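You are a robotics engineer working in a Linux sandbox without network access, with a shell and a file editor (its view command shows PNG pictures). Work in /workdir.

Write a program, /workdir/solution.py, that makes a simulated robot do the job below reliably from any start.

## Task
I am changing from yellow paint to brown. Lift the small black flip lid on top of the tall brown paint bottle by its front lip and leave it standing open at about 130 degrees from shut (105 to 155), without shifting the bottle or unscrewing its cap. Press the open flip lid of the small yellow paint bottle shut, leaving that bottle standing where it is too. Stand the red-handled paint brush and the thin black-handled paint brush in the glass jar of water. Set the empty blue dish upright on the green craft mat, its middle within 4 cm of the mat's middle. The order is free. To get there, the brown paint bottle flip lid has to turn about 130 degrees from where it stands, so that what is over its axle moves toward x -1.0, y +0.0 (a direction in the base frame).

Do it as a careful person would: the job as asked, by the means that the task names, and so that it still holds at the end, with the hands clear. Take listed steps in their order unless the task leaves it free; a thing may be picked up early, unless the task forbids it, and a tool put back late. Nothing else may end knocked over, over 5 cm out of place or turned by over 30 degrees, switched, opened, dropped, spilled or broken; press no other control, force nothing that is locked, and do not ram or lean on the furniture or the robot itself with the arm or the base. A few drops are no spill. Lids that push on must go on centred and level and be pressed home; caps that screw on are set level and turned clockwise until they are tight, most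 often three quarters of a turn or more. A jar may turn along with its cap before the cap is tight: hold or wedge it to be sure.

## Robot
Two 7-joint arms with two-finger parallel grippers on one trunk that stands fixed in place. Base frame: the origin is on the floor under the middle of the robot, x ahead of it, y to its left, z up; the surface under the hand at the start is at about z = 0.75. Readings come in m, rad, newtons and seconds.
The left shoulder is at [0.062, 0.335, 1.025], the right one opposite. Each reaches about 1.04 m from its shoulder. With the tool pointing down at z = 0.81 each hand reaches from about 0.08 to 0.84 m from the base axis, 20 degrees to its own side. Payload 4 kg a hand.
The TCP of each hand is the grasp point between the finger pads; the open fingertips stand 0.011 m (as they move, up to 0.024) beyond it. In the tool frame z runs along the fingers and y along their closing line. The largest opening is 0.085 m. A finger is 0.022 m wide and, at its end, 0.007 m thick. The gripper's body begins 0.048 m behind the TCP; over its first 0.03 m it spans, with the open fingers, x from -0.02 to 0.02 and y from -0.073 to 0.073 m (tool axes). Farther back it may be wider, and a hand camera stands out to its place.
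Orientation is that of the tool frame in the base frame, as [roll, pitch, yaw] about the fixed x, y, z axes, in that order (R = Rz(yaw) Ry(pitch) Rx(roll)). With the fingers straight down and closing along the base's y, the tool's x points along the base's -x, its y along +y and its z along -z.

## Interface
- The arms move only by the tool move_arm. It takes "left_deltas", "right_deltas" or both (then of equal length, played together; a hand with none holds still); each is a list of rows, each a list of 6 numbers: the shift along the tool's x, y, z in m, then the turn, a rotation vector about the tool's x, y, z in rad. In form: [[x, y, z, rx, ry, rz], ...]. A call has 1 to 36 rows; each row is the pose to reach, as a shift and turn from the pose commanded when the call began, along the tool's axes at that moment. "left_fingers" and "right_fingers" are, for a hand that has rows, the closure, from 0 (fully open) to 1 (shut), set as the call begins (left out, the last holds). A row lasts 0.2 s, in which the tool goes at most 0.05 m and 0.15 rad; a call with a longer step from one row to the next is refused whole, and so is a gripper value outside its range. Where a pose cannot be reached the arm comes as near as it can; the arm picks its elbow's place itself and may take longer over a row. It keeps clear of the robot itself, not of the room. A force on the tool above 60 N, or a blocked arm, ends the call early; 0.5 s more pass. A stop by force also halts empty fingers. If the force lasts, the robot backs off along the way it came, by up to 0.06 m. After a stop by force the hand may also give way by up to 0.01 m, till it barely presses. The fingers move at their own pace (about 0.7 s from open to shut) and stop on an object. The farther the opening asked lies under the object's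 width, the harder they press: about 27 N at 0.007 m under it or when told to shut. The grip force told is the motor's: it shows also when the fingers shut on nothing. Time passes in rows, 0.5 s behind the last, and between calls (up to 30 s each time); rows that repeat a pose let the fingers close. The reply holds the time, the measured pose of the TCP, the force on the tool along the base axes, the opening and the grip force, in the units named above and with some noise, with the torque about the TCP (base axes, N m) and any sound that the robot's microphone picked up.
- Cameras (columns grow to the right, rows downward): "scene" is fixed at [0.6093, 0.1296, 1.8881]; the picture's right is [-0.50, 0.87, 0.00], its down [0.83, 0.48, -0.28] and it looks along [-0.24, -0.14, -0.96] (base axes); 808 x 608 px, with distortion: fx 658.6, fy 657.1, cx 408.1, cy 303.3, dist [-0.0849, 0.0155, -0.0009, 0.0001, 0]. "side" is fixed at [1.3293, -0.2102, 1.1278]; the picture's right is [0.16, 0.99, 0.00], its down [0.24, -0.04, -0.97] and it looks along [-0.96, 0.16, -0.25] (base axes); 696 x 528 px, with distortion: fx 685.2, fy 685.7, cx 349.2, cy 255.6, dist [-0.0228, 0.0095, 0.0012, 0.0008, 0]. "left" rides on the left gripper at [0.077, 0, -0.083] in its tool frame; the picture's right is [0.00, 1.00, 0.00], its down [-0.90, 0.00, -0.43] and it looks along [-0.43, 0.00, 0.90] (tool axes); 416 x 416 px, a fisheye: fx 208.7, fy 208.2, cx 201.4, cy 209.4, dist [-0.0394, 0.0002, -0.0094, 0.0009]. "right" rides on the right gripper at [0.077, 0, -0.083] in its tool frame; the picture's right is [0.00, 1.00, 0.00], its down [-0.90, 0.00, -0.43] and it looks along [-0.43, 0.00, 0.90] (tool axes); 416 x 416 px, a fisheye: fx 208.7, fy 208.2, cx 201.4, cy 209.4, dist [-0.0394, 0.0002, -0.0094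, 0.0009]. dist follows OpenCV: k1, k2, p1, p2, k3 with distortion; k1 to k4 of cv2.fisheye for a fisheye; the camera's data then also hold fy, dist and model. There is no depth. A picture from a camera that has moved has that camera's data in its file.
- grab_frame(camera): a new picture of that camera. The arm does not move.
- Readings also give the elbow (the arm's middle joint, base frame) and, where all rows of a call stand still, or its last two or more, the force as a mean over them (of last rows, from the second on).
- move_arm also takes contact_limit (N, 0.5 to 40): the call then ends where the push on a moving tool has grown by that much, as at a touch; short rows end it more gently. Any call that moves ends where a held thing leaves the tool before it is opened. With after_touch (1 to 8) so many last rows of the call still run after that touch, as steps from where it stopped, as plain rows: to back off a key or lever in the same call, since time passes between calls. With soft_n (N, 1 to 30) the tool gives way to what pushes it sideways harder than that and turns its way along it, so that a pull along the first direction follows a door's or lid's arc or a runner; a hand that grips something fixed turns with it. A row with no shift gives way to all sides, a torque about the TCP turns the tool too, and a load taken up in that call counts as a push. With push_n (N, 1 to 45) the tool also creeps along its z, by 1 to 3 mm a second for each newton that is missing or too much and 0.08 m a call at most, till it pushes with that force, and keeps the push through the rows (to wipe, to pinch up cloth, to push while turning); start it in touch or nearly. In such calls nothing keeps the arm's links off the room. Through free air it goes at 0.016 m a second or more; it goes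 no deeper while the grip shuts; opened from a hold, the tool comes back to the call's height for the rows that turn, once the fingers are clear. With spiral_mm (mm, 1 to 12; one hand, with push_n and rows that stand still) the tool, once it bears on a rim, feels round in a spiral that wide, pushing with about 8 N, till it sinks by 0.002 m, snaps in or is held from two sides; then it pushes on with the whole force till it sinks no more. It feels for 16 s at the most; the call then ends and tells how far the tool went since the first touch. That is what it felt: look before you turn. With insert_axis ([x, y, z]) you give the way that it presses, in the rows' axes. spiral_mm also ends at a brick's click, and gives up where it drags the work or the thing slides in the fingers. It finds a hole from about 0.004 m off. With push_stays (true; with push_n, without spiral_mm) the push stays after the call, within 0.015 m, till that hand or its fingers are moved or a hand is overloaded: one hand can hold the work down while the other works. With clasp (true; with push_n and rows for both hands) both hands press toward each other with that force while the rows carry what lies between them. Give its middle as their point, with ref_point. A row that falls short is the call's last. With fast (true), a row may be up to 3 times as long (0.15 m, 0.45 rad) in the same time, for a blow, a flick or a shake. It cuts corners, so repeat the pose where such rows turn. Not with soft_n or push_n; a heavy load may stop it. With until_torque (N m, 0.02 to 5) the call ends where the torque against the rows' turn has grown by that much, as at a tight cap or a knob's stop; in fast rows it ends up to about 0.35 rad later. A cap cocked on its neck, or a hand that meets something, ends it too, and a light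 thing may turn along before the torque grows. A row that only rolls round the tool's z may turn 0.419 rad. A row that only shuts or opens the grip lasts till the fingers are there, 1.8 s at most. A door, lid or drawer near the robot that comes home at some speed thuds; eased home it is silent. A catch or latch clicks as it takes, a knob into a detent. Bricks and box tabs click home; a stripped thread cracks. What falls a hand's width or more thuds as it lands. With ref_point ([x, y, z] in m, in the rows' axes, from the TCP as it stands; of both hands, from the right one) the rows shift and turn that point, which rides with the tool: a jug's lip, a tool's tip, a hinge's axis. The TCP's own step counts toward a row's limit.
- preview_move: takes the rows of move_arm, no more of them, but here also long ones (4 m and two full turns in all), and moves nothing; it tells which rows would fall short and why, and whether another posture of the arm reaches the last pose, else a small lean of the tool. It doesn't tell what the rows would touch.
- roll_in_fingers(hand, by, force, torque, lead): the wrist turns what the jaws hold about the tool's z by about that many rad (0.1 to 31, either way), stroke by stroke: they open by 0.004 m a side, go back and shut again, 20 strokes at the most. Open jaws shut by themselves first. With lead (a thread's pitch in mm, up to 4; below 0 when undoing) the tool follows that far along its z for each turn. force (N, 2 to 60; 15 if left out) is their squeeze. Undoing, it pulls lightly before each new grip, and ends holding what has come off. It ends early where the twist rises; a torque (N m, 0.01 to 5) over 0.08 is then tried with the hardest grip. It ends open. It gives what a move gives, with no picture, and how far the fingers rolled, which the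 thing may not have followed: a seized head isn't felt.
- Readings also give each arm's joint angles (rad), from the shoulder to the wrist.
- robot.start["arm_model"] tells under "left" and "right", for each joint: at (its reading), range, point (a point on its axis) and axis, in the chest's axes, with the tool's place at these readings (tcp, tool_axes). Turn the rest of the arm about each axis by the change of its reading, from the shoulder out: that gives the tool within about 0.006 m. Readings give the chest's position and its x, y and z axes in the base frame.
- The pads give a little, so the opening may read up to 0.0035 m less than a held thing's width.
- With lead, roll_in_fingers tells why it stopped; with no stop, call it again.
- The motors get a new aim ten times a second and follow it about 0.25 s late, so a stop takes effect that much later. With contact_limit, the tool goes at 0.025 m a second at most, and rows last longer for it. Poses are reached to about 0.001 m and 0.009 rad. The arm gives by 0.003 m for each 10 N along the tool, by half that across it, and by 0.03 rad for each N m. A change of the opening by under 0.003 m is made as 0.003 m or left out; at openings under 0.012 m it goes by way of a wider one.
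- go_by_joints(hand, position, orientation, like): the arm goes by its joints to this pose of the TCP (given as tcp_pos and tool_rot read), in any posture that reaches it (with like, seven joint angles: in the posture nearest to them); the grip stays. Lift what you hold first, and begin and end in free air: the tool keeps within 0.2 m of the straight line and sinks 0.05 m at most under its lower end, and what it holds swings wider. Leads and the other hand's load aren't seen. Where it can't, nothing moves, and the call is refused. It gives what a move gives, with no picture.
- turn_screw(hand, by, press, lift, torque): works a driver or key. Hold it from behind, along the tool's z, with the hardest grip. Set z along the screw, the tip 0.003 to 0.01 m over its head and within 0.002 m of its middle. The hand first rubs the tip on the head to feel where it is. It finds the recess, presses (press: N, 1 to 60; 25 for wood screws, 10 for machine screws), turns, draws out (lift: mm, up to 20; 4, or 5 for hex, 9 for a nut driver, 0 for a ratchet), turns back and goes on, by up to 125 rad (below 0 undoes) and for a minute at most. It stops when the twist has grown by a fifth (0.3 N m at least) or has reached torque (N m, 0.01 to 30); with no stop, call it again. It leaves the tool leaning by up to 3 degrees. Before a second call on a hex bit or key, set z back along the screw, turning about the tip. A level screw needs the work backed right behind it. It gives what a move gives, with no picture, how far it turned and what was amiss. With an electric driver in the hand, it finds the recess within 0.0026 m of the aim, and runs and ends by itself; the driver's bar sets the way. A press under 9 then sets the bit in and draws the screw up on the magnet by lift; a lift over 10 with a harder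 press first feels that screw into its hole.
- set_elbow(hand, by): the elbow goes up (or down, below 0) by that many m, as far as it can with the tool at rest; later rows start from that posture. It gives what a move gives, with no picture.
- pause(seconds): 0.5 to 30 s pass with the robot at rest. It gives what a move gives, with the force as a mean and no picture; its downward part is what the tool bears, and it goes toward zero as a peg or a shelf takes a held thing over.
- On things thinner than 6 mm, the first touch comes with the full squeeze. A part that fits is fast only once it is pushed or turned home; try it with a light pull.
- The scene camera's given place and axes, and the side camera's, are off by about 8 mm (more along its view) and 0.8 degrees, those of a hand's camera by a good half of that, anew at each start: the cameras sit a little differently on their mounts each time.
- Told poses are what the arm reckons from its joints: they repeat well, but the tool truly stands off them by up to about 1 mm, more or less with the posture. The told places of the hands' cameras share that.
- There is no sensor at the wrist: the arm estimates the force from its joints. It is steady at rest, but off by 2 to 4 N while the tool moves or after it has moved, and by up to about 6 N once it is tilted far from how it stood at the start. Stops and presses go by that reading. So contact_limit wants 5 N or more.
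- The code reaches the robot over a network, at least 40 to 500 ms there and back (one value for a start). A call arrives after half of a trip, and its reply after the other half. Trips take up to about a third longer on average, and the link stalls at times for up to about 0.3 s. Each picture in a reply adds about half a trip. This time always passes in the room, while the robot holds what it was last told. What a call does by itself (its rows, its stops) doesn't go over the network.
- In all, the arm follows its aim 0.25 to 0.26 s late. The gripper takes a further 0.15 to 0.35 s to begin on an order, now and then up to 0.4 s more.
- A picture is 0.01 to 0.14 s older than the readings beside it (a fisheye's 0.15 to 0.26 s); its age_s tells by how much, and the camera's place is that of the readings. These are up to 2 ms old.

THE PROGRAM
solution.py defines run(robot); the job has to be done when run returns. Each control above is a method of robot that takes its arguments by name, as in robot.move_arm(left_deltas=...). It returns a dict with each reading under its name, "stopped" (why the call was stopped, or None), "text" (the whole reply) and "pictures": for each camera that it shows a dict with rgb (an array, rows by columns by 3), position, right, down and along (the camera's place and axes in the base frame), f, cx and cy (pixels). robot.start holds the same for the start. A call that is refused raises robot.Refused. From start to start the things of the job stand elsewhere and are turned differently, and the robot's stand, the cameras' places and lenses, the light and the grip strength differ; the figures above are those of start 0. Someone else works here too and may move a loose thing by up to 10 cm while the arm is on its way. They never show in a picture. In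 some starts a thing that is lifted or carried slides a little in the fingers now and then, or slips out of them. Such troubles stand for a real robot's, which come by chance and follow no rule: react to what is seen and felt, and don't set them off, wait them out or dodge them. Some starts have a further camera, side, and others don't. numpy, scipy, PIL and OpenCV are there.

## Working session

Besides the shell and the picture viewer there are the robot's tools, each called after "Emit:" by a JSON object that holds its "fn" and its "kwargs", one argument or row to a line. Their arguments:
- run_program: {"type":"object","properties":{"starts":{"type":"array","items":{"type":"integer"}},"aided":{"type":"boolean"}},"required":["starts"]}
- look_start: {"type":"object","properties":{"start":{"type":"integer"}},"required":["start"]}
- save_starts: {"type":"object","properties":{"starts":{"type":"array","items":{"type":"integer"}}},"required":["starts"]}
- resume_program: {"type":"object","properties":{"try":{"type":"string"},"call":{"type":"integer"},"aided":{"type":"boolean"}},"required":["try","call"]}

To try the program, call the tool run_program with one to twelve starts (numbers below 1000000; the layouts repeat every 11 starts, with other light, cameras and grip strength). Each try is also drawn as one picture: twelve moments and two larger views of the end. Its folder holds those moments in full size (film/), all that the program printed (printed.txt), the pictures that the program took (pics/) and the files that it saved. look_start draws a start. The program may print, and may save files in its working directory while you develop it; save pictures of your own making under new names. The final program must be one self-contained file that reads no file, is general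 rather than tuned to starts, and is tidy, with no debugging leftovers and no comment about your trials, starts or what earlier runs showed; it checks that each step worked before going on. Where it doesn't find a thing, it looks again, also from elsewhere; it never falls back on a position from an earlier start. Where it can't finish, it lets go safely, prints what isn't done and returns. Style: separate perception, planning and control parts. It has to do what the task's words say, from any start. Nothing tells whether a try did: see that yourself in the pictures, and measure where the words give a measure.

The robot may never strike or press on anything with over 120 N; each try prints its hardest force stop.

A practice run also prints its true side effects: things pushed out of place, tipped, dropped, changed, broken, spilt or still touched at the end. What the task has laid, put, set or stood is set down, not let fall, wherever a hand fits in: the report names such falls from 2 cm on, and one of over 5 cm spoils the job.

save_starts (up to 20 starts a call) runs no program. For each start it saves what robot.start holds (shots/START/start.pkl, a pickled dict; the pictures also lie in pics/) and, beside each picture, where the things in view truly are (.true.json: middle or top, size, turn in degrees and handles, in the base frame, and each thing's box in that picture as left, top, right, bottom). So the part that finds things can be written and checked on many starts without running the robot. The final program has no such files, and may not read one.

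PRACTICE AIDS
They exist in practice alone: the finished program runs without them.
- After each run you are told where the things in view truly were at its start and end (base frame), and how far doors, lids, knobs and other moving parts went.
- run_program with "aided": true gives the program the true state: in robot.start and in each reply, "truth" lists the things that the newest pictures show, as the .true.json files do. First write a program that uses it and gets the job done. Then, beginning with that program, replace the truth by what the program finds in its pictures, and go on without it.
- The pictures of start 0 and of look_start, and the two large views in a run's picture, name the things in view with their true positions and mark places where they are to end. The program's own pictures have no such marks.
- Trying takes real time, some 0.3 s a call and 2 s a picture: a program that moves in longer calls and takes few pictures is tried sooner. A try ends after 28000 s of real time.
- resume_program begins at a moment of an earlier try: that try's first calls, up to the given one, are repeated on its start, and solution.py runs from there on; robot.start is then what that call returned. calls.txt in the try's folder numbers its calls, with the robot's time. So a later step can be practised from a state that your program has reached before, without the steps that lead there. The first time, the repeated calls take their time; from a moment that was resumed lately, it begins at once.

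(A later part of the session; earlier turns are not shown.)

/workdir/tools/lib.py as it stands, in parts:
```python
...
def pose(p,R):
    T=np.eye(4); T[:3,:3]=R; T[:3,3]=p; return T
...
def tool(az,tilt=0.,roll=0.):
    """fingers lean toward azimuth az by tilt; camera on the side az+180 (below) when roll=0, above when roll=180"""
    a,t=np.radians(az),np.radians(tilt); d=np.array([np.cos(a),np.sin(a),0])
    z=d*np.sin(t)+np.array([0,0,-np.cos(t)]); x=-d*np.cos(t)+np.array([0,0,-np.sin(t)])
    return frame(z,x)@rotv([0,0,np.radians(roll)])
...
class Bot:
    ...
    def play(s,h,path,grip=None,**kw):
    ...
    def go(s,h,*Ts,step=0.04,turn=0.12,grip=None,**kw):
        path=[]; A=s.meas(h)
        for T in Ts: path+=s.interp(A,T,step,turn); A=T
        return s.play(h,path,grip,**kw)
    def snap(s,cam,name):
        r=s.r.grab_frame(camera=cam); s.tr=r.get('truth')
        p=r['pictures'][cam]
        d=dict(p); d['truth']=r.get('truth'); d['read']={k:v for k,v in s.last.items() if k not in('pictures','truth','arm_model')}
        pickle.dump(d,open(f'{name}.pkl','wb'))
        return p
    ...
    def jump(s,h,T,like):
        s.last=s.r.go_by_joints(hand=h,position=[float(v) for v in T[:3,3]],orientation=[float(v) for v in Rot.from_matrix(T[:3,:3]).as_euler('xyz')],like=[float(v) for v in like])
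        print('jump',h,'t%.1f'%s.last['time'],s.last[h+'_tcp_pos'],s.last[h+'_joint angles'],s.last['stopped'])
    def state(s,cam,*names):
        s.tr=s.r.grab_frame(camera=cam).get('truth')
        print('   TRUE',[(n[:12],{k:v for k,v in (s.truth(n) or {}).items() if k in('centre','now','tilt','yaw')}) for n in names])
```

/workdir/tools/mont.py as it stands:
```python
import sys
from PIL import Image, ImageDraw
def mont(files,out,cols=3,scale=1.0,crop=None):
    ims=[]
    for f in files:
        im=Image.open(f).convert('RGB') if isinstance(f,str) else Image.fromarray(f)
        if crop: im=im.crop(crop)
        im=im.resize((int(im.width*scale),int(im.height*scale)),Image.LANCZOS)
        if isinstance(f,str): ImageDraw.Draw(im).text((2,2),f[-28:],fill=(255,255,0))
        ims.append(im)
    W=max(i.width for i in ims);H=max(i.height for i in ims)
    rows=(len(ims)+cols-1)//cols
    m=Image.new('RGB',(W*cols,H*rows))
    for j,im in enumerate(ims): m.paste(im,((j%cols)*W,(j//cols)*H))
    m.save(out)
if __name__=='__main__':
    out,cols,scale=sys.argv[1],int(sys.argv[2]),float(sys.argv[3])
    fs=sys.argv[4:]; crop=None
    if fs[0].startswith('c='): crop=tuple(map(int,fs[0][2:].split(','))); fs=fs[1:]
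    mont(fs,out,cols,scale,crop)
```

View /workdir/view/m.png

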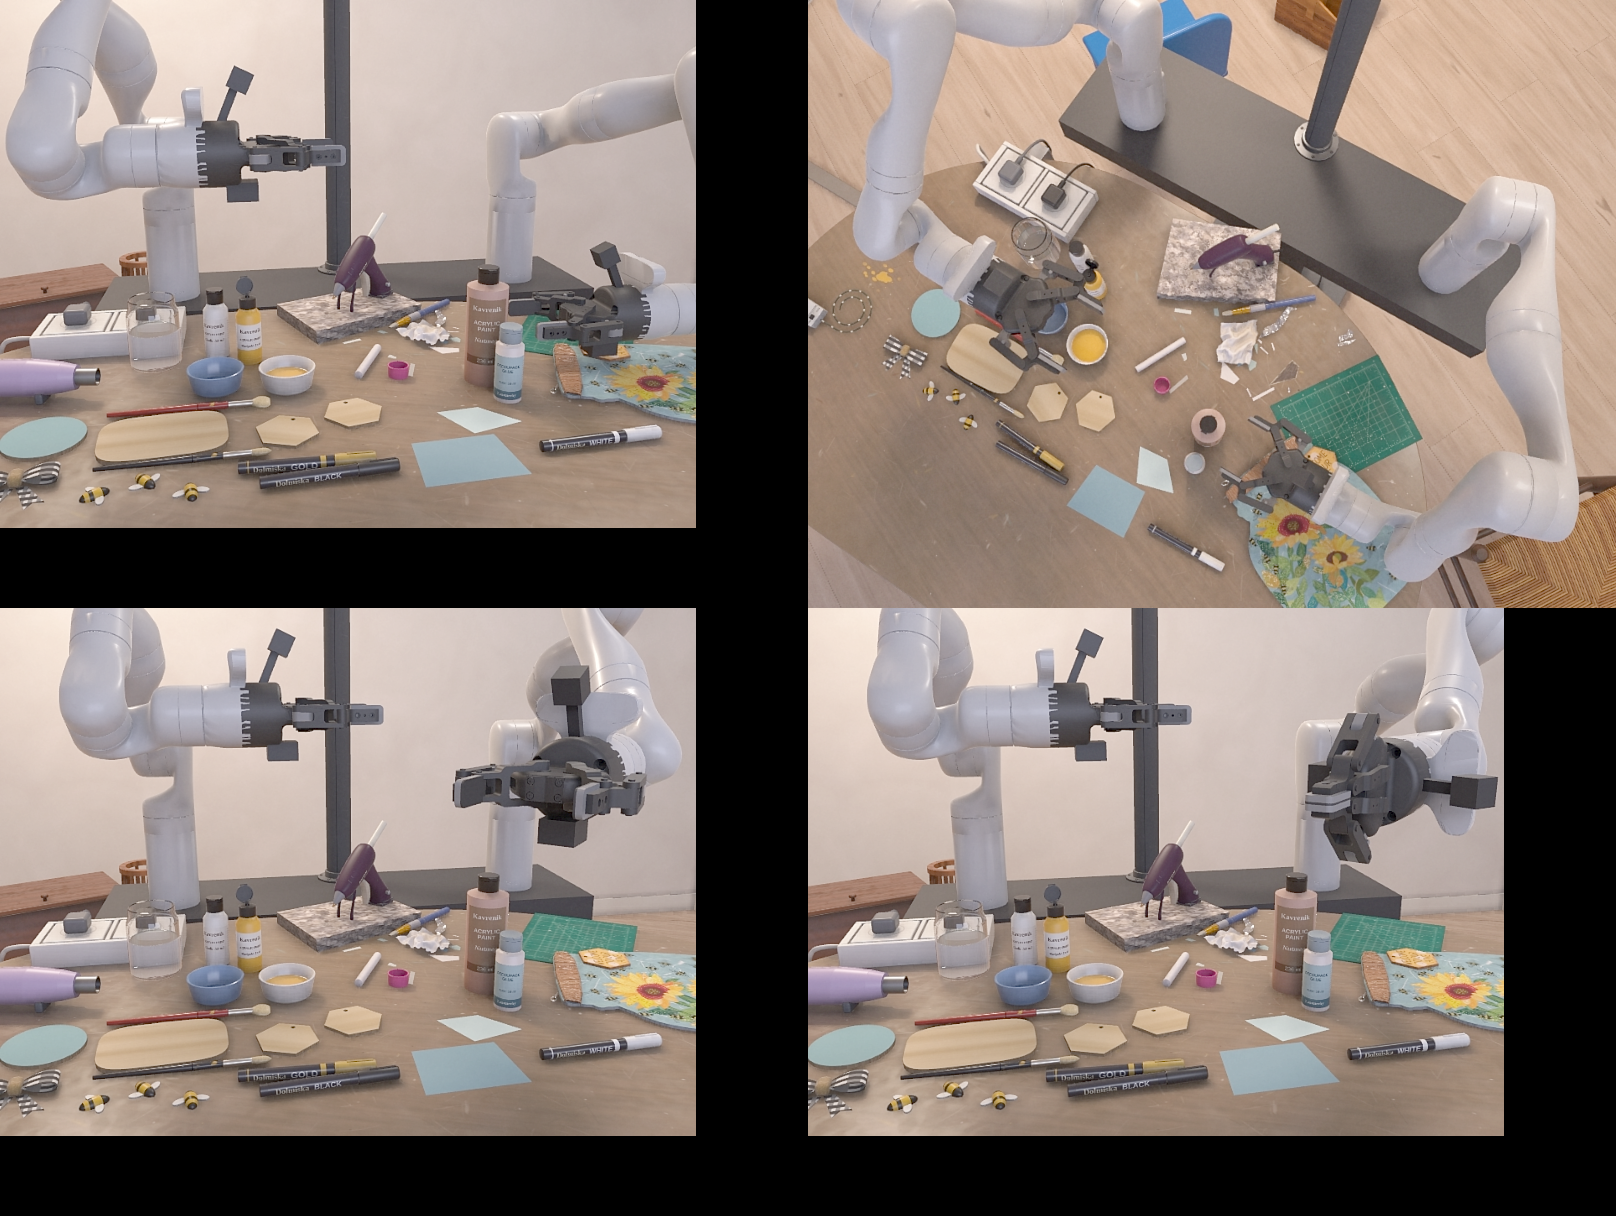

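View /workdir/view/m2.png

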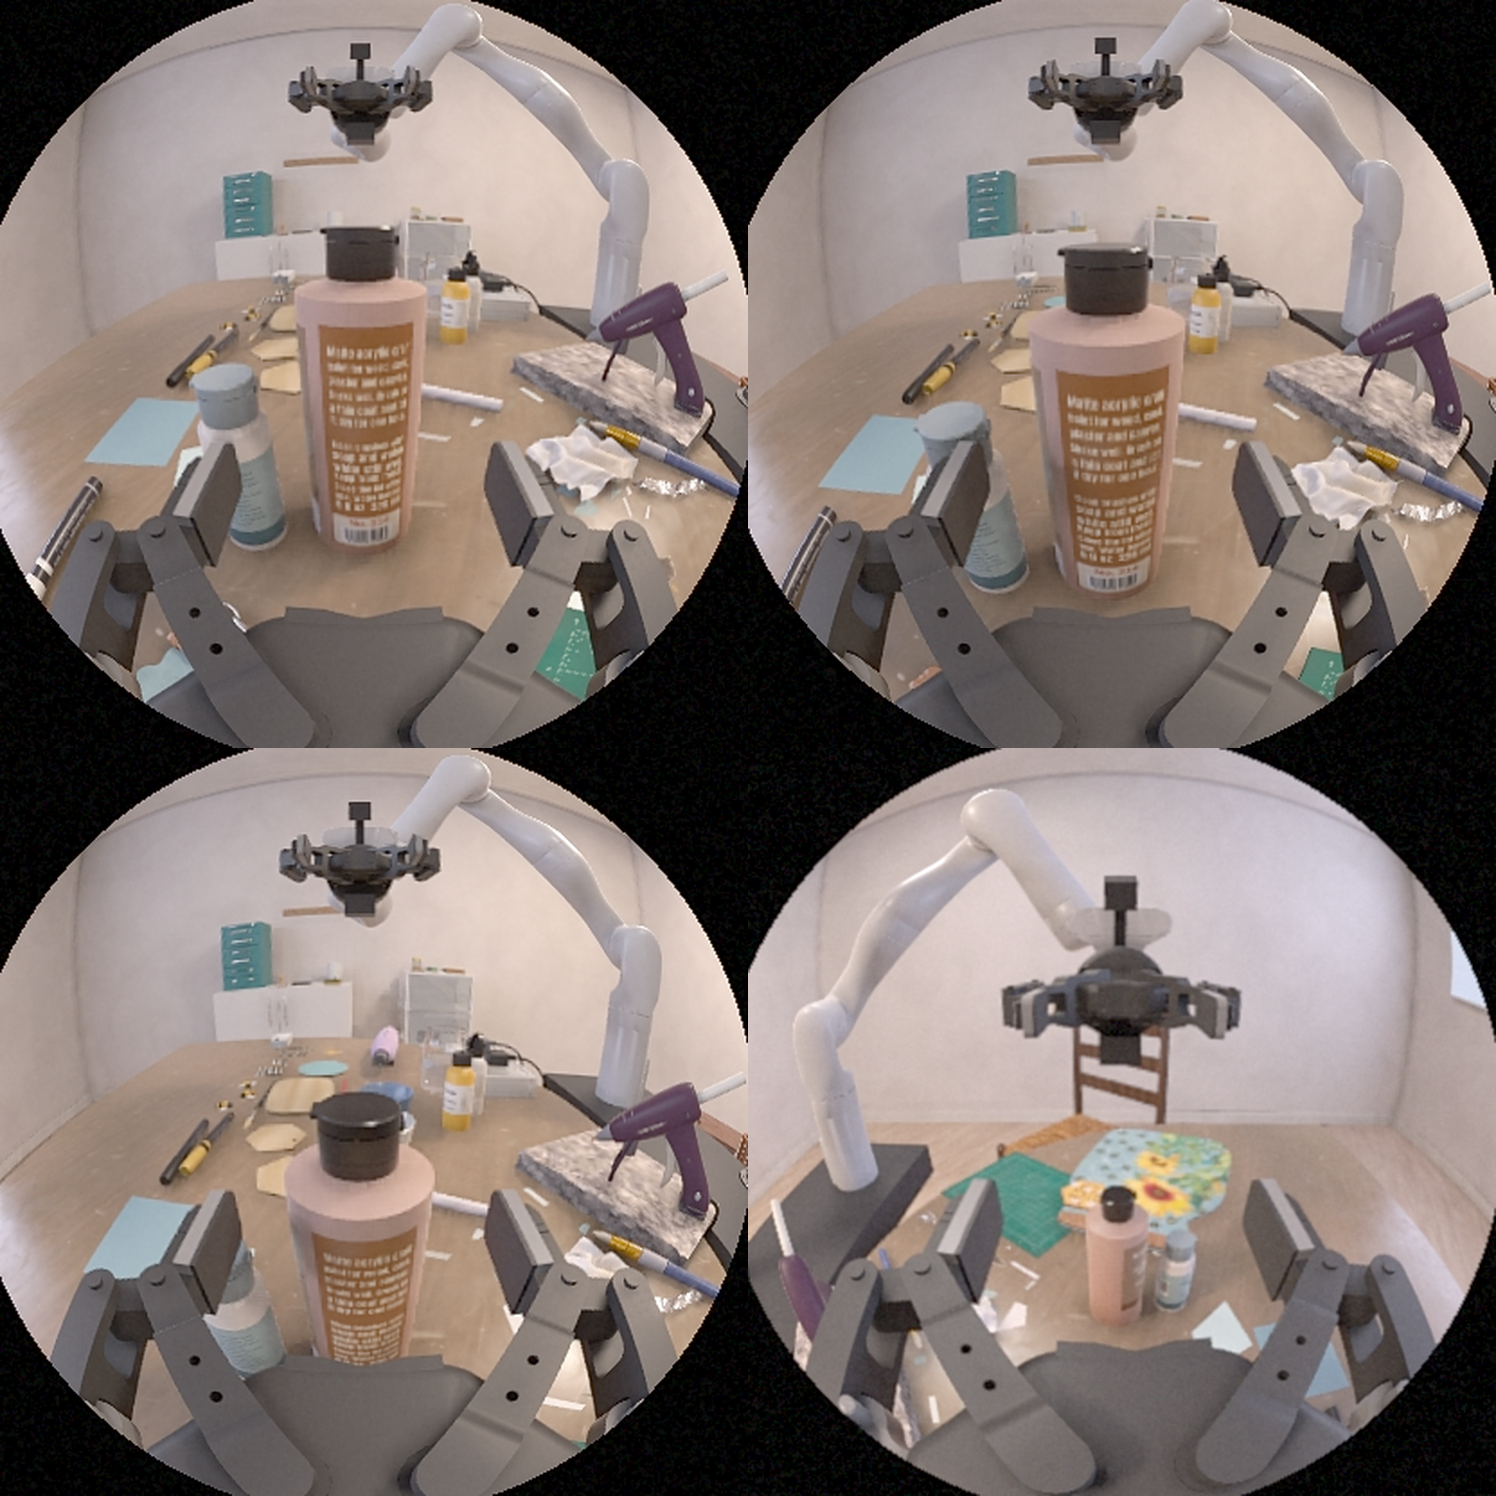

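```bash
cd /workdir; cat > tools/cam.py <<'E'
class View:
    def __init__(s,p):
        s.rgb=np.asarray(p['rgb']); s.pos=np.array(p['position'],float)
        R=np.column_stack([p['right'],p['down'],p['along']]); u,_,vt=np.linalg.svd(R); s.R=u@vt
        s.f=np.array([p['f'],p.get('fy',p['f'])]); s.c=np.array([p['cx'],p['cy']]); s.k=np.array(p['dist'],float); s.fish=p['model']=='fisheye'
    def project(s,P):
        X=(np.asarray(P,float)-s.pos)@s.R
        if s.fish:
            r=np.hypot(X[...,0],X[...,1]); t=np.arctan2(r,X[...,2]); t2=t*t; k=s.k
            d=t*(1+t2*(k[0]+t2*(k[1]+t2*(k[2]+t2*k[3]))))
            return X[...,:2]*(d/np.maximum(r,1e-9))[...,None]*s.f+s.c
        x,y=X[...,0]/X[...,2],X[...,1]/X[...,2]; r2=x*x+y*y; k1,k2,p1,p2,k3=s.k; g=1+r2*(k1+r2*(k2+r2*k3))
        return np.stack([x*g+2*p1*x*y+p2*(r2+2*x*x),y*g+p1*(r2+2*y*y)+2*p2*x*y],-1)*s.f+s.c
    def plane(s,o,u,v,nu,nv):
        g=np.asarray(o)+np.arange(nu)[None,:,None]*np.asarray(u)+np.arange(nv)[:,None,None]*np.asarray(v)
        m=s.project(g).astype(np.float32)
        return cv2.remap(s.rgb,m[...,0],m[...,1],cv2.INTER_CUBIC)
E
cat > /tmp/v.py <<'E'
exec(open('tools/lib.py').read()); exec(open('tools/cam.py').read())
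import sys; sys.path.insert(0,'tools')
from mont import mont
L=lambda n,r='003':View(pickle.load(open(f'runs/{r}_start0/{n}.pkl','rb')))
g=lambda a:((a/255.)**0.55*255).astype('uint8')
def grid(im,px,step=0.005):
    im=im.copy(); n=int(round(step/px))
    im[::n,::3]=(0,255,0); im[::3,::n]=(0,255,0); return im
ims=[]
for n in('a0','a1'):
    v=L(n); ims.append(grid(g(v.plane([0.537-0.035,0.101,0.92],[1e-4,0,0],[0,0,-1e-4],700,600)),1e-4))
v=L('a2'); ims.append(grid(g(v.plane([0.537-0.035,0.101+0.03,0.904],[1e-4,0,0],[0,-1e-4,0],700,600)),1e-4))
v=L('a0','002'); ims.append(grid(g(v.plane([0.537-0.035,0.101+0.03,0.904],[1e-4,0,0],[0,-1e-4,0],700,600)),1e-4))
mont(ims,'view/m.png',2,1)
v=L('s2'); im=grid(g(v.plane([0.5,-0.05-0.4,1.1+0.15],[0,5e-4,0],[0,0,-5e-4],900,500)),5e-4,0.025)
mont([im],'view/m2.png',1,1.3)
E
python3 /tmp/v.py
```

```text
(no output)
```

View /workdir/view/m.png

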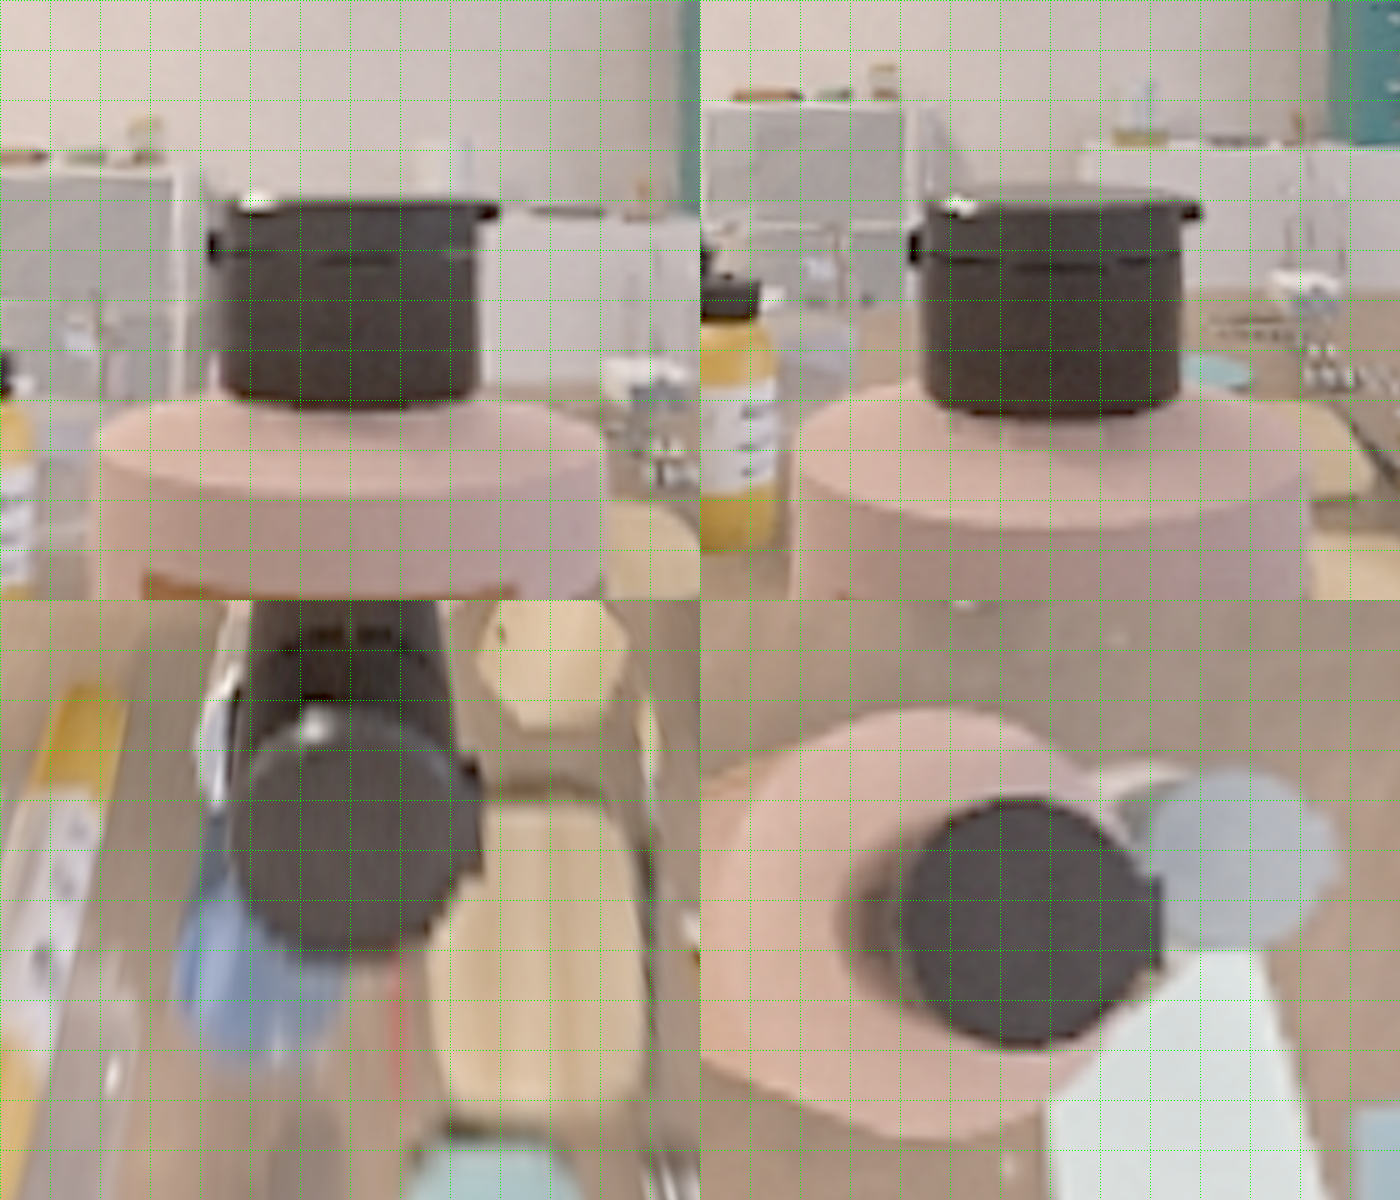

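View /workdir/view/m2.png

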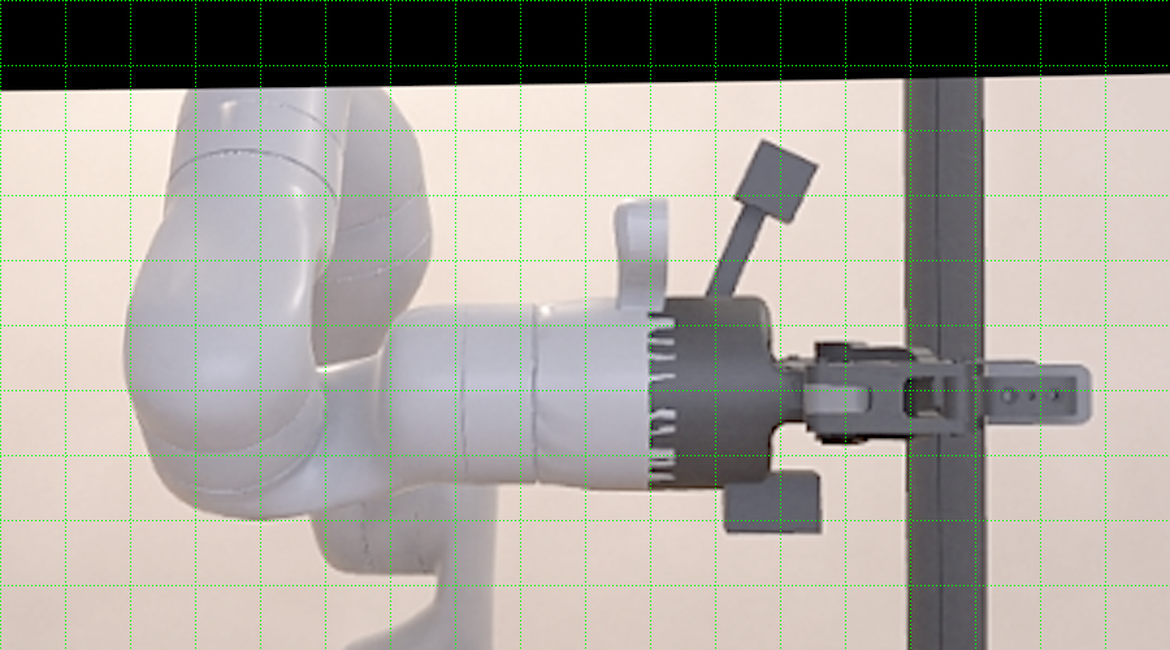

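```bash
cd /workdir; cat > /tmp/e3.py <<'E'
def run(robot):
    b=Bot(robot)
    c=np.array([0.5372,0.1008,0.])
    N=('brown paint bottle flip lid','brown paint bottle')
    R=tool(-90,90,90); print(R.round(2))
    b.jump('left',pose([0.57,0.22,1.05],R),[-0.3,1.22,-0.38,1.63,-1.3,1.3,1.19])
    b.jump('right',pose([0.537,-0.1,1.05],tool(90,90,180)),[0.2,1.04,0.03,1.7,1.53,-1.2,-0.42])
    b.go('right',pose([0.545,0.03,0.87],tool(90,75,180)))
    def P(x,z,y=-0.014): return pose(c+[x+0.011,y+0.011,z+0.0425],R)
    b.go('left',P(0.025,0.894,0.04));b.go('left',P(0.02,0.894));b.snap('right','r0');b.snap('left','l0')
    b.go('left',P(0.015,0.894),step=0.003);b.go('left',P(0.0137,0.894),step=0.003);b.snap('right','r1');b.snap('left','l1')
    for i,z in enumerate((0.897,0.899,0.901,0.903,0.906)):
        b.go('left',P(0.0137,z),step=0.001);b.snap('right',f'r{i+2}');b.state('side',*N)
E
cat tools/lib.py tools/kin.py /tmp/e3.py > solution.py
```

```text
(no output)
```

Emit:
{"fn": "run_program", "kwargs": {
  "starts": [0],
  "aided": true
}}

```text
start 0: the program ran to its end; ended at 32 s after 26 calls; force stops 0; side effects: brown paint/cap is still touched; brown paint flip is still touched; picture: runs/004_start0/film.png
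truly, at the start (base frame, m): brown paint bottle flip lid middle [0.537, 0.101, 0.9], turned to -0.0 degrees (shut 0.0, open 165.0); flat paint brush middle [0.564, -0.275, 0.754], turned -180.0 degrees; brush water jar middle [0.41, -0.329, 0.797], turned 6.0 degrees; round paint brush middle [0.679, -0.275, 0.754], turned -179.0 degrees; blue mixing dish middle [0.505, -0.245, 0.764], turned 90.0 degrees; green craft mat middle [0.403, 0.301, 0.751], turned 145.0 degrees; yellow paint bottle flip lid middle [0.403, -0.203, 0.855], turned to 100.0 degrees (shut 0.0, open 165.0); brown paint bottle cap middle [0.537, 0.101, 0.889], turned 90.0 degrees; brown paint bottle middle [0.537, 0.101, 0.821], turned 90.0 degrees; decoupage glue bottle flip lid middle [0.596, 0.11, 0.842], turned to -0.0 degrees (shut 0.0, open 165.0); decoupage glue bottle cap middle [0.595, 0.11, 0.832], turned 98.0 degrees; white paint bottle flip lid middle [0.391, -0.245, 0.846], turned to -0.0 degrees (shut 0.0, open 165.0); loaded glue stick middle [0.237, 0.011, 0.881], slid to 0.0 (shut 0.0, open 0.055); white paint bottle cap middle [0.39, -0.245, 0.835], turned 75.0 degrees; yellow paint bottle cap middle [0.42, -0.2, 0.835], turned 100.0 degrees; decoupage glue bottle middle [0.595, 0.11, 0.793], turned 98.0 degrees
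truly, at the end (base frame, m): brown paint bottle flip lid middle [0.537, 0.102, 0.904], turned to 0.8 degrees (shut 0.0, open 165.0); flat paint brush middle [0.564, -0.275, 0.754], turned -180.0 degrees; brush water jar middle [0.41, -0.329, 0.797], turned 6.0 degrees; round paint brush middle [0.679, -0.275, 0.754], turned -179.0 degrees; blue mixing dish middle [0.505, -0.245, 0.764], turned 90.0 degrees; green craft mat middle [0.403, 0.301, 0.751], turned 145.0 degrees; yellow paint bottle flip lid middle [0.403, -0.203, 0.855], turned to 100.0 degrees (shut 0.0, open 165.0); brown paint bottle cap middle [0.538, 0.101, 0.893], turned 89.0 degrees; brown paint bottle middle [0.546, 0.1, 0.826], turned 89.0 degrees; decoupage glue bottle flip lid middle [0.596, 0.11, 0.842], turned to -0.0 degrees (shut 0.0, open 165.0); decoupage glue bottle cap middle [0.595, 0.11, 0.832], turned 98.0 degrees; decoupage glue bottle middle [0.595, 0.11, 0.793], turned 98.0 degrees; pink mixing cup middle [0.509, -0.008, 0.758], turned 90.0 degrees; grey paper strip middle [0.492, 0.015, 0.75], its own corners [[0.51, 0.006, 0.75], [0.514, 0.011, 0.75], [0.475, 0.024, 0.75], [0.471, 0.019, 0.75]], 100% lying open; pale blue paper middle [0.64, 0.055, 0.75], its own corners [[0.672, 0.04, 0.75], [0.656, 0.103, 0.75], [0.613, 0.065, 0.75], [0.617, 0.013, 0.75]], 100% lying open; white glue stick middle [0.463, -0.039, 0.755], turned 63.0 degrees
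truly, parts that move: brown paint bottle flip lid turns from 0 (shut) to 165 (open) degrees: -0 at the start, -0 to 0.8 on the way, 0.8 at the end; yellow paint bottle flip lid turns from 0 (shut) to 165 (open) degrees: 100 at the start, 100 to 100 on the way, 100 at the end; decoupage glue bottle flip lid turns from 0 (shut) to 165 (open) degrees: -0 at the start, -0 to -0 on the way, -0 at the end; white paint bottle flip lid turns from 0 (shut) to 165 (open) degrees: -0 at the start, -0 to -0 on the way, -0 at the end; loaded glue stick slides from 0 (shut) to 55 (open) mm: 0 at the start, 0 to 0 on the way, 0 at the end
[[ 1.  0.  0.]
 [ 0. -0. -1.]
 [-0.  1. -0.]]
jump left t5.5 [0.5701, 0.2205, 1.0502] [-0.515, 0.939, -0.246, 1.47, -1.169, 1.681, 0.808] None
jump right t16.0 [0.5369, -0.1, 1.0494] [-0.19, 0.826, -0.035, 1.728, 1.721, -1.642, -0.585] None
right t17.8 [0.5447 0.0302 0.8704] err [-0.3  0.2  0.4] 0.004 F [-0.3, 1.4, -1.1] w 0.0851 0.0  
left t20.0 [0.5723 0.1513 0.9371] err [-0.9 -0.5  0.6] 0.005 F [-2.0, -0.7, -4.3] w 0.0851 0.1  
left t21.8 [0.5691 0.0986 0.9353] err [ 0.9  0.8 -1.2] 0.006 F [-1.5, -0.9, -4.7] w 0.0851 0.1  
left t23.3 [0.5633 0.0978 0.9366] err [0.1 0.  0.1] 0.006 F [-1.1, 0.4, -5.1] w 0.0851 0.1  
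left t24.1 [0.5621 0.0971 0.9372] err [ 0.2 -0.7  0.7] 0.009 F [-0.8, -0.5, -3.9] w 0.0851 0.0  
left t25.6 [0.5616 0.0982 0.9386] err [-0.3  0.4 -0.9] 0.009 F [-1.8, -0.2, -5.3] w 0.0851 0.0  
   TRUE [('brown paint ', {'centre': [0.537, 0.101, 0.9], 'now': -0.0}), ('brown paint ', {'centre': [0.537, 0.101, 0.821], 'yaw': 90.0, 'tilt': 0})]
left t27.2 [0.5615 0.098  0.9417] err [-0.4  0.2  0.2] 0.006 F [-3.7, 0.2, -5.9] w 0.0851 0.0  
   TRUE [('brown paint ', {'centre': [0.537, 0.101, 0.9], 'now': 0.0}), ('brown paint ', {'centre': [0.537, 0.101, 0.821], 'yaw': 90.0, 'tilt': 0})]
left t28.5 [0.562  0.0973 0.9434] err [ 0.1 -0.5 -0.1] 0.005 F [-2.7, -0.2, -7.2] w 0.0851 0.3  
   TRUE [('brown paint ', {'centre': [0.537, 0.101, 0.9], 'now': 0.6}), ('brown paint ', {'centre': [0.54, 0.1, 0.822], 'yaw': 90.0, 'tilt': 2})]
left t30.0 [0.5622 0.0972 0.9453] err [ 0.3 -0.6 -0.2] 0.005 F [-2.4, 0.1, -7.9] w 0.0851 0.4  
   TRUE [('brown paint ', {'centre': [0.537, 0.101, 0.901], 'now': 0.7}), ('brown paint ', {'centre': [0.546, 0.1, 0.823], 'yaw': 90.0, 'tilt': 6})]
left t31.7 [0.5617 0.0986 0.9486] err [-0.2  0.8  0.1] 0.009 F [-2.3, -0.3, -6.1] w 0.0851 0.0  
   TRUE [('brown paint ', {'centre': [0.537, 0.102, 0.904], 'now': 0.8}), ('brown paint ', {'centre': [0.546, 0.1, 0.826], 'yaw': 89.0, 'tilt': 7})]
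```

```bash
cd /workdir; cat > tools/show.py <<'E'
import sys,pickle,glob,numpy as np
sys.path.insert(0,'/workdir/tools')
from mont import mont
run=sorted(glob.glob('/workdir/runs/'+sys.argv[1]+'*'))[-1]; cols=int(sys.argv[2]); scale=float(sys.argv[3]); ns=sys.argv[4:]; crop=None
if ns[0].startswith('c='): crop=tuple(map(int,ns[0][2:].split(','))); ns=ns[1:]
g=lambda a:((a/255.)**0.7*255).astype('uint8')
mont([g(pickle.load(open(f'{run}/{n}.pkl','rb'))['rgb']) for n in ns],'/workdir/view/m.png',cols,scale,crop)
E
python3 tools/show.py 004 3 2.4 c=100,100,320,320 r0 r1 r3 r6 l0 l1
```

```text
(no output)
```

View /workdir/view/m.png

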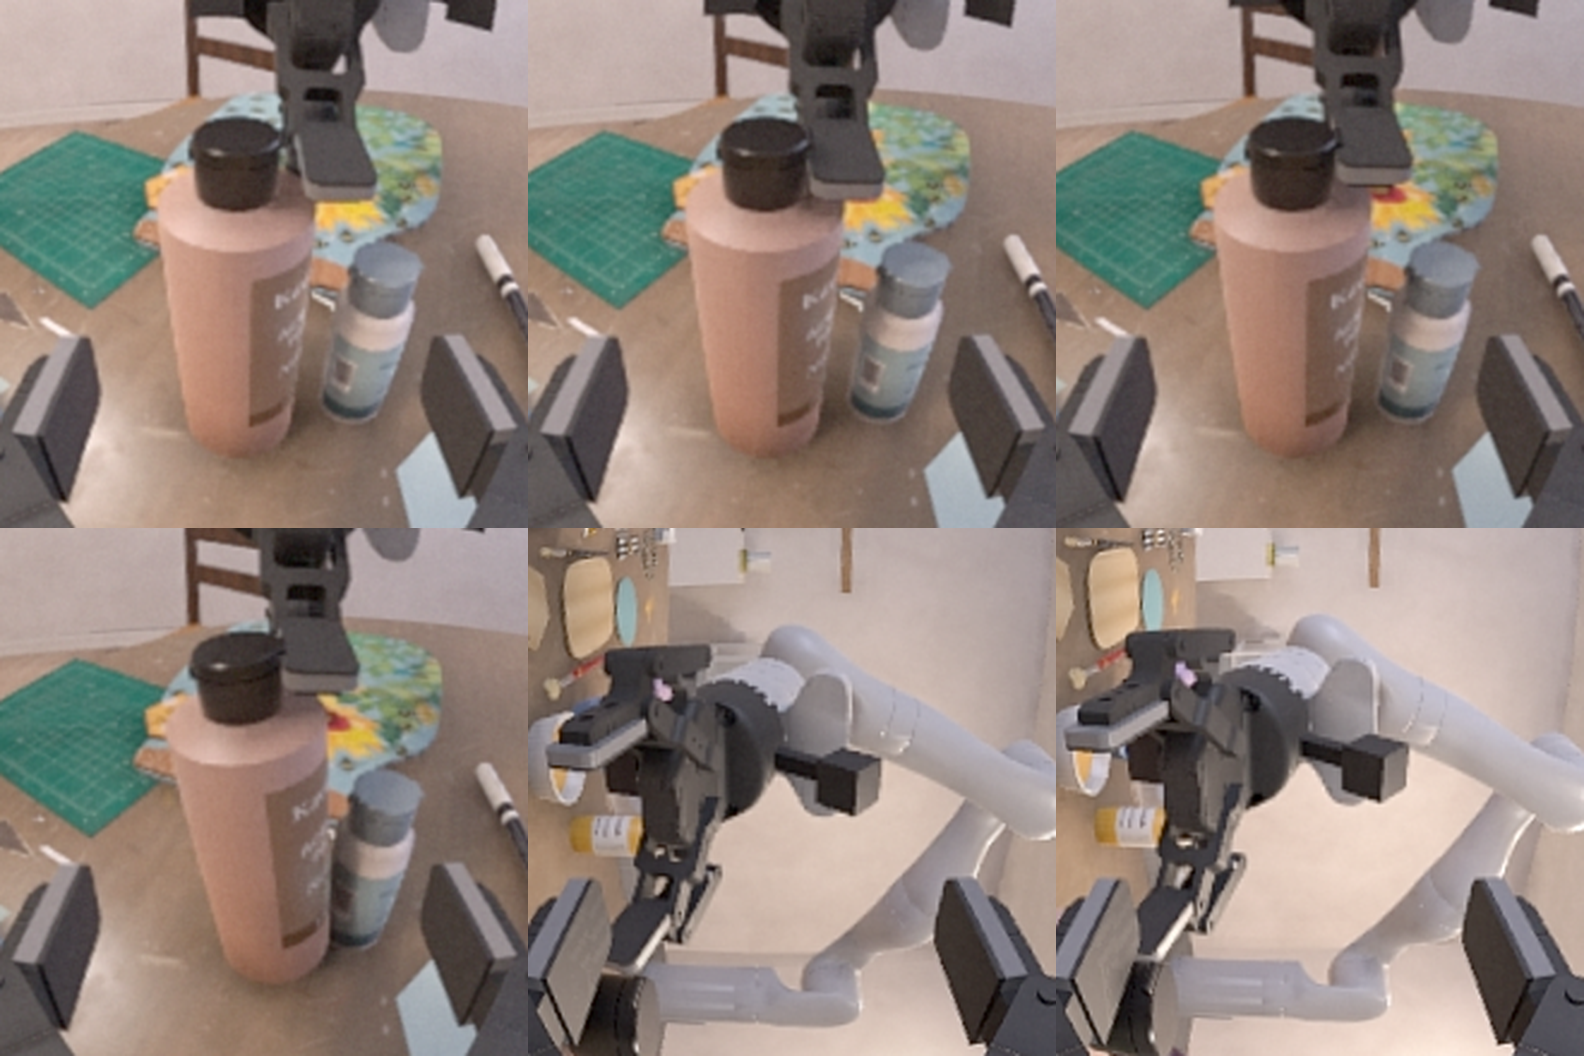

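```bash
cd /workdir; cat > /tmp/e3.py <<'E'
def run(robot):
    b=Bot(robot)
    c=np.array([0.5372,0.1008,0.])
    N=('brown paint bottle flip lid','brown paint bottle')
    R=tool(-90,90,90)
    H=tool(52,78,180)
    b.jump('left',pose([0.57,0.25,1.05],R),[-0.3,1.22,-0.38,1.63,-1.3,1.3,1.19])
    G=pose(c+[0,0,0.84],H); back=pose([0,0,-0.07],np.eye(3))
    b.jump('right',pose((G@back)[:3,3]+[0,0,0.17],H),[0.38,0.98,0.03,2.14,0.69,-1.22,-0.03])
    b.go('right',G@back);b.snap('right','h0');b.go('right',G,step=0.015);b.snap('right','h1')
    b.go('right',G,grip=0.35);b.play('right',[G]*5,grip=0.55);b.state('side',*N)
    def P(x,z,y=-0.014): return pose(c+[x+0.011,y+0.011,z+0.0425],R)
    b.go('left',P(0.025,0.894,0.04));b.go('left',P(0.02,0.894));b.snap('right','r0')
    b.go('left',P(0.012,0.894),step=0.001,contact_limit=5);b.snap('right','r1');b.state('side',*N)
    b.go('left',P(0.0132,0.894),step=0.001)
    for i,z in enumerate((0.898,0.900,0.902,0.904,0.906)):
        b.go('left',P(0.0132,z),step=0.001);b.snap('right',f'r{i+2}');b.state('side',*N);print(b.last['right_force'])
    b.go('left',P(0.007,0.906),step=0.001);b.state('side',*N)
    arc=lambda t,r=0.022:P(-0.0143+r*np.cos(np.radians(t)),0.896+r*np.sin(np.radians(t))+0.0065*np.clip((t-60)/30,0,1))
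    b.go('left',*[arc(t) for t in range(30,91,5)]);b.snap('right','r7');b.state('side',*N)
    b.go('left',*[arc(t) for t in range(95,131,5)]);b.snap('right','r8');b.state('side',*N)
    b.go('left',P(0.0,0.935),P(0.0,0.95,0.1),step=0.01);b.snap('right','r9');b.state('side',*N)
    b.play('right',[G]*5,grip=0);b.go('right',G@back,step=0.015);b.snap('right','r10');b.state('side',*N)
E
cat tools/lib.py tools/kin.py /tmp/e3.py > solution.py
```

```text
(no output)
```

Emit:
{"fn": "run_program", "kwargs": {
  "starts": [0],
  "aided": true
}}

```text
start 0: the program ran to its end; ended at 50 s after 46 calls; force stops 0; side effects: none; picture: runs/005_start0/film.png
truly, at the start (base frame, m): brown paint bottle flip lid middle [0.537, 0.101, 0.9], turned to -0.0 degrees (shut 0.0, open 165.0); flat paint brush middle [0.564, -0.275, 0.754], turned -180.0 degrees; brush water jar middle [0.41, -0.329, 0.797], turned 6.0 degrees; round paint brush middle [0.679, -0.275, 0.754], turned -179.0 degrees; blue mixing dish middle [0.505, -0.245, 0.764], turned 90.0 degrees; green craft mat middle [0.403, 0.301, 0.751], turned 145.0 degrees; yellow paint bottle flip lid middle [0.403, -0.203, 0.855], turned to 100.0 degrees (shut 0.0, open 165.0); brown paint bottle cap middle [0.537, 0.101, 0.889], turned 90.0 degrees; brown paint bottle middle [0.537, 0.101, 0.821], turned 90.0 degrees; decoupage glue bottle flip lid middle [0.596, 0.11, 0.842], turned to -0.0 degrees (shut 0.0, open 165.0); decoupage glue bottle cap middle [0.595, 0.11, 0.832], turned 98.0 degrees; white paint bottle flip lid middle [0.391, -0.245, 0.846], turned to -0.0 degrees (shut 0.0, open 165.0); loaded glue stick middle [0.237, 0.011, 0.881], slid to 0.0 (shut 0.0, open 0.055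); white paint bottle cap middle [0.39, -0.245, 0.835], turned 75.0 degrees; yellow paint bottle cap middle [0.42, -0.2, 0.835], turned 100.0 degrees; decoupage glue bottle middle [0.595, 0.11, 0.793], turned 98.0 degrees
truly, at the end (base frame, m): brown paint bottle flip lid middle [0.511, 0.102, 0.904], turned to 136.1 degrees (shut 0.0, open 165.0); flat paint brush middle [0.564, -0.275, 0.754], turned -180.0 degrees; brush water jar middle [0.41, -0.329, 0.797], turned 6.0 degrees; round paint brush middle [0.679, -0.275, 0.754], turned -179.0 degrees; blue mixing dish middle [0.505, -0.245, 0.764], turned 90.0 degrees; green craft mat middle [0.403, 0.301, 0.751], turned 145.0 degrees; yellow paint bottle flip lid middle [0.403, -0.203, 0.855], turned to 100.0 degrees (shut 0.0, open 165.0); brown paint bottle cap middle [0.537, 0.101, 0.889], turned 89.0 degrees; brown paint bottle middle [0.537, 0.101, 0.821], turned 89.0 degrees; grey paper strip middle [0.492, 0.015, 0.75], its own corners [[0.51, 0.006, 0.75], [0.514, 0.011, 0.75], [0.475, 0.024, 0.75], [0.471, 0.019, 0.75]], 100% lying open; pink mixing cup middle [0.509, -0.008, 0.758], turned 90.0 degrees; decoupage glue bottle flip lid middle [0.596, 0.11, 0.842], turned to -0.0 degrees (shut 0.0, open 165.0); decoupage glue bottle cap middle [0.595, 0.11, 0.832], turned 98.0 degrees; white paper offcut middle [0.434, 0.083, 0.75], its own corners [[0.445, 0.072, 0.75], [0.443, 0.098, 0.75], [0.43, 0.102, 0.75], [0.417, 0.06, 0.75]], 100% lying open; white glue stick middle [0.463, -0.039, 0.755], turned 63.0 degrees; decoupage glue bottle middle [0.595, 0.11, 0.793], turned 98.0 degrees
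truly, parts that move: brown paint bottle flip lid turns from 0 (shut) to 165 (open) degrees: -0 at the start, -0 to 136.1 on the way, 136.1 at the end; yellow paint bottle flip lid turns from 0 (shut) to 165 (open) degrees: 100 at the start, 100 to 100 on the way, 100 at the end; decoupage glue bottle flip lid turns from 0 (shut) to 165 (open) degrees: -0 at the start, -0 to -0 on the way, -0 at the end; white paint bottle flip lid turns from 0 (shut) to 165 (open) degrees: -0 at the start, -0 to -0 on the way, -0 at the end; loaded glue stick slides from 0 (shut) to 55 (open) mm: 0 at the start, 0 to 0 on the way, 0 at the end
 'now': 0.0}), ('brown paint ', {'centre': [0.537, 0.101, 0.822], 'yaw': 90.0, 'tilt': 0})]
[-0.9, 0.6, 1.0]
left t29.9 [0.5617 0.0985 0.9418] err [ 0.3  0.7 -0.7] 0.003 F [-2.2, -0.3, -5.9] w 0.0851 0.6  
   TRUE [('brown paint ', {'centre': [0.537, 0.101, 0.9], 'now': 0.1}), ('brown paint ', {'centre': [0.537, 0.101, 0.822], 'yaw': 90.0, 'tilt': 0})]
[-0.9, 0.7, 0.5]
left t31.4 [0.561  0.0973 0.9455] err [-0.4 -0.5  1. ] 0.003 F [-1.5, 0.0, -5.4] w 0.0851 0.1  
   TRUE [('brown paint ', {'centre': [0.537, 0.101, 0.901], 'now': 7.4}), ('brown paint ', {'centre': [0.537, 0.101, 0.822], 'yaw': 90.0, 'tilt': 0})]
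[0.1, -0.3, 1.4]
left t32.8 [0.5618 0.0978 0.9461] err [ 0.4  0.  -0.4] 0.003 F [-3.4, 0.1, -4.7] w 0.0851 0.0  
   TRUE [('brown paint ', {'centre': [0.537, 0.101, 0.902], 'now': 8.9}), ('brown paint ', {'centre': [0.537, 0.101, 0.822], 'yaw': 90.0, 'tilt': 0})]
[0.2, -0.2, 1.0]
left t34.3 [0.5613 0.0978 0.9483] err [-0.1  0.  -0.2] 0.009 F [-3.5, -1.0, -3.9] w 0.0851 0.0  
   TRUE [('brown paint ', {'centre': [0.536, 0.101, 0.903], 'now': 13.7}), ('brown paint ', {'centre': [0.537, 0.101, 0.822], 'yaw': 90.0, 'tilt': 0})]
[0.3, -0.1, 1.7]
left t36.6 [0.5567 0.0984 0.9503] err [1.5 0.6 1.8] 0.007 F [2.3, -0.3, -2.6] w 0.0851 0.0  
   TRUE [('brown paint ', {'centre': [0.533, 0.101, 0.904], 'now': 17.4}), ('brown paint ', {'centre': [0.536, 0.101, 0.822], 'yaw': 90.0, 'tilt': 1})]
left t40.0 [0.5321 0.0975 0.9658] err [-1.8 -0.3 -1.2] 0.005 F [-2.1, -0.3, -5.3] w 0.0851 0.1  
   TRUE [('brown paint ', {'centre': [0.518, 0.101, 0.911], 'now': 93.5}), ('brown paint ', {'centre': [0.537, 0.101, 0.822], 'yaw': 89.0, 'tilt': 0})]
left t42.5 [0.5197 0.0975 0.9613] err [-0.1 -0.3 -0.6] 0.006 F [-2.8, -0.6, -4.2] w 0.0851 0.1  
   TRUE [('brown paint ', {'centre': [0.51, 0.101, 0.904], 'now': 136.1}), ('brown paint ', {'centre': [0.537, 0.101, 0.822], 'yaw': 89.0, 'tilt': 0})]
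left t46.6 [0.5495 0.2119 0.9931] err [1.3 0.1 0.6] 0.005 F [-1.8, 0.3, -3.7] w 0.0851 0.1  
   TRUE [('brown paint ', {'centre': [0.51, 0.101, 0.904], 'now': 136.1}), ('brown paint ', {'centre': [0.537, 0.101, 0.822], 'yaw': 89.0, 'tilt': 0})]
right t48.5 [0.5373 0.101  0.8393] err [ 0.1  0.2 -0.7] 0.005 F [-0.8, -0.2, 0.4] w 0.0849 0.1  
right t50.1 [0.495  0.0466 0.8553] err [-0.  -0.2  0.7] 0.003 F [1.0, 0.5, -0.9] w 0.0849 0.0  
   TRUE [('brown paint ', {'centre': [0.511, 0.102, 0.904], 'now': 136.1}), ('brown paint ', {'centre': [0.537, 0.101, 0.821], 'yaw': 89.0, 'tilt': 0})]
```

```bash
cd /workdir; grep -v Warn runs/005_start0/printed.txt | cut -c1-220 | head -18; python3 tools/show.py 005 4 1.6 c=80,80,330,330 h0 h1 r0 r1 r3 r4 r6 r7 r8 r9 r10
```

```text
jump left t5.7 [0.5702, 0.2497, 1.0501] [-0.595, 0.967, -0.311, 1.422, -1.103, 1.686, 0.771] None
jump right t14.2 [0.4947, 0.0465, 1.0248] [0.194, 0.548, -0.408, 2.365, 0.351, -1.038, 0.106] None
right t15.8 [0.4959 0.0474 0.854 ] err [ 0.9  0.6 -0.6] 0.005 F [0.0, 0.6, -1.2] w 0.0851 0.2  
right t17.6 [0.5371 0.1004 0.8397] err [-0.1 -0.4 -0.3] 0.002 F [0.1, 0.6, -0.7] w 0.0851 0.1  
right t19.0 [0.5371 0.1001 0.8401] err [-0.1 -0.7  0.1] 0.002 F [0.3, 0.7, -0.6] w 0.0552 0.0  
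right t20.6 [0.5373 0.1018 0.8404] err [0.1 1.  0.4] 0.009 F [-0.9, 0.1, 0.6] w 0.0497 26.9  
   TRUE [('brown paint ', {'centre': [0.537, 0.101, 0.9], 'now': -0.0}), ('brown paint ', {'centre': [0.537, 0.101, 0.822], 'yaw': 90.0, 'tilt': 0})]
left t22.2 [0.5721 0.1508 0.9365] err [-1.1 -1.   0. ] 0.009 F [-2.9, -0.1, -4.0] w 0.0851 0.0  
left t23.2 [0.5684 0.0976 0.9359] err [ 0.2 -0.2 -0.6] 0.002 F [-1.1, 0.3, -5.0] w 0.0851 0.0  
left t25.7 [0.5607 0.0988 0.9367] err [0.5 1.  0.2] 0.006 F [-0.6, -0.4, -4.8] w 0.0851 0.1  
   TRUE [('brown paint ', {'centre': [0.537, 0.101, 0.9], 'now': -0.0}), ('brown paint ', {'centre': [0.537, 0.101, 0.822], 'yaw': 90.0, 'tilt': 0})]
left t27.0 [0.5613 0.0982 0.9365] err [-0.1  0.4  0. ] 0.007 F [-0.6, 0.3, -5.3] w 0.0851 0.1  
left t28.6 [0.5609 0.097  0.9408] err [-0.5 -0.8  0.3] 0.007 F [-2.2, -0.3, -5.1] w 0.0851 0.0  
   TRUE [('brown paint ', {'centre': [0.537, 0.101, 0.9], 'now': 0.0}), ('brown paint ', {'centre': [0.537, 0.101, 0.822], 'yaw': 90.0, 'tilt': 0})]
[-0.9, 0.6, 1.0]
left t29.9 [0.5617 0.0985 0.9418] err [ 0.3  0.7 -0.7] 0.003 F [-2.2, -0.3, -5.9] w 0.0851 0.6  
   TRUE [('brown paint ', {'centre': [0.537, 0.101, 0.9], 'now': 0.1}), ('brown paint ', {'centre': [0.537, 0.101, 0.822], 'yaw': 90.0, 'tilt': 0})]
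[-0.9, 0.7, 0.5]
```

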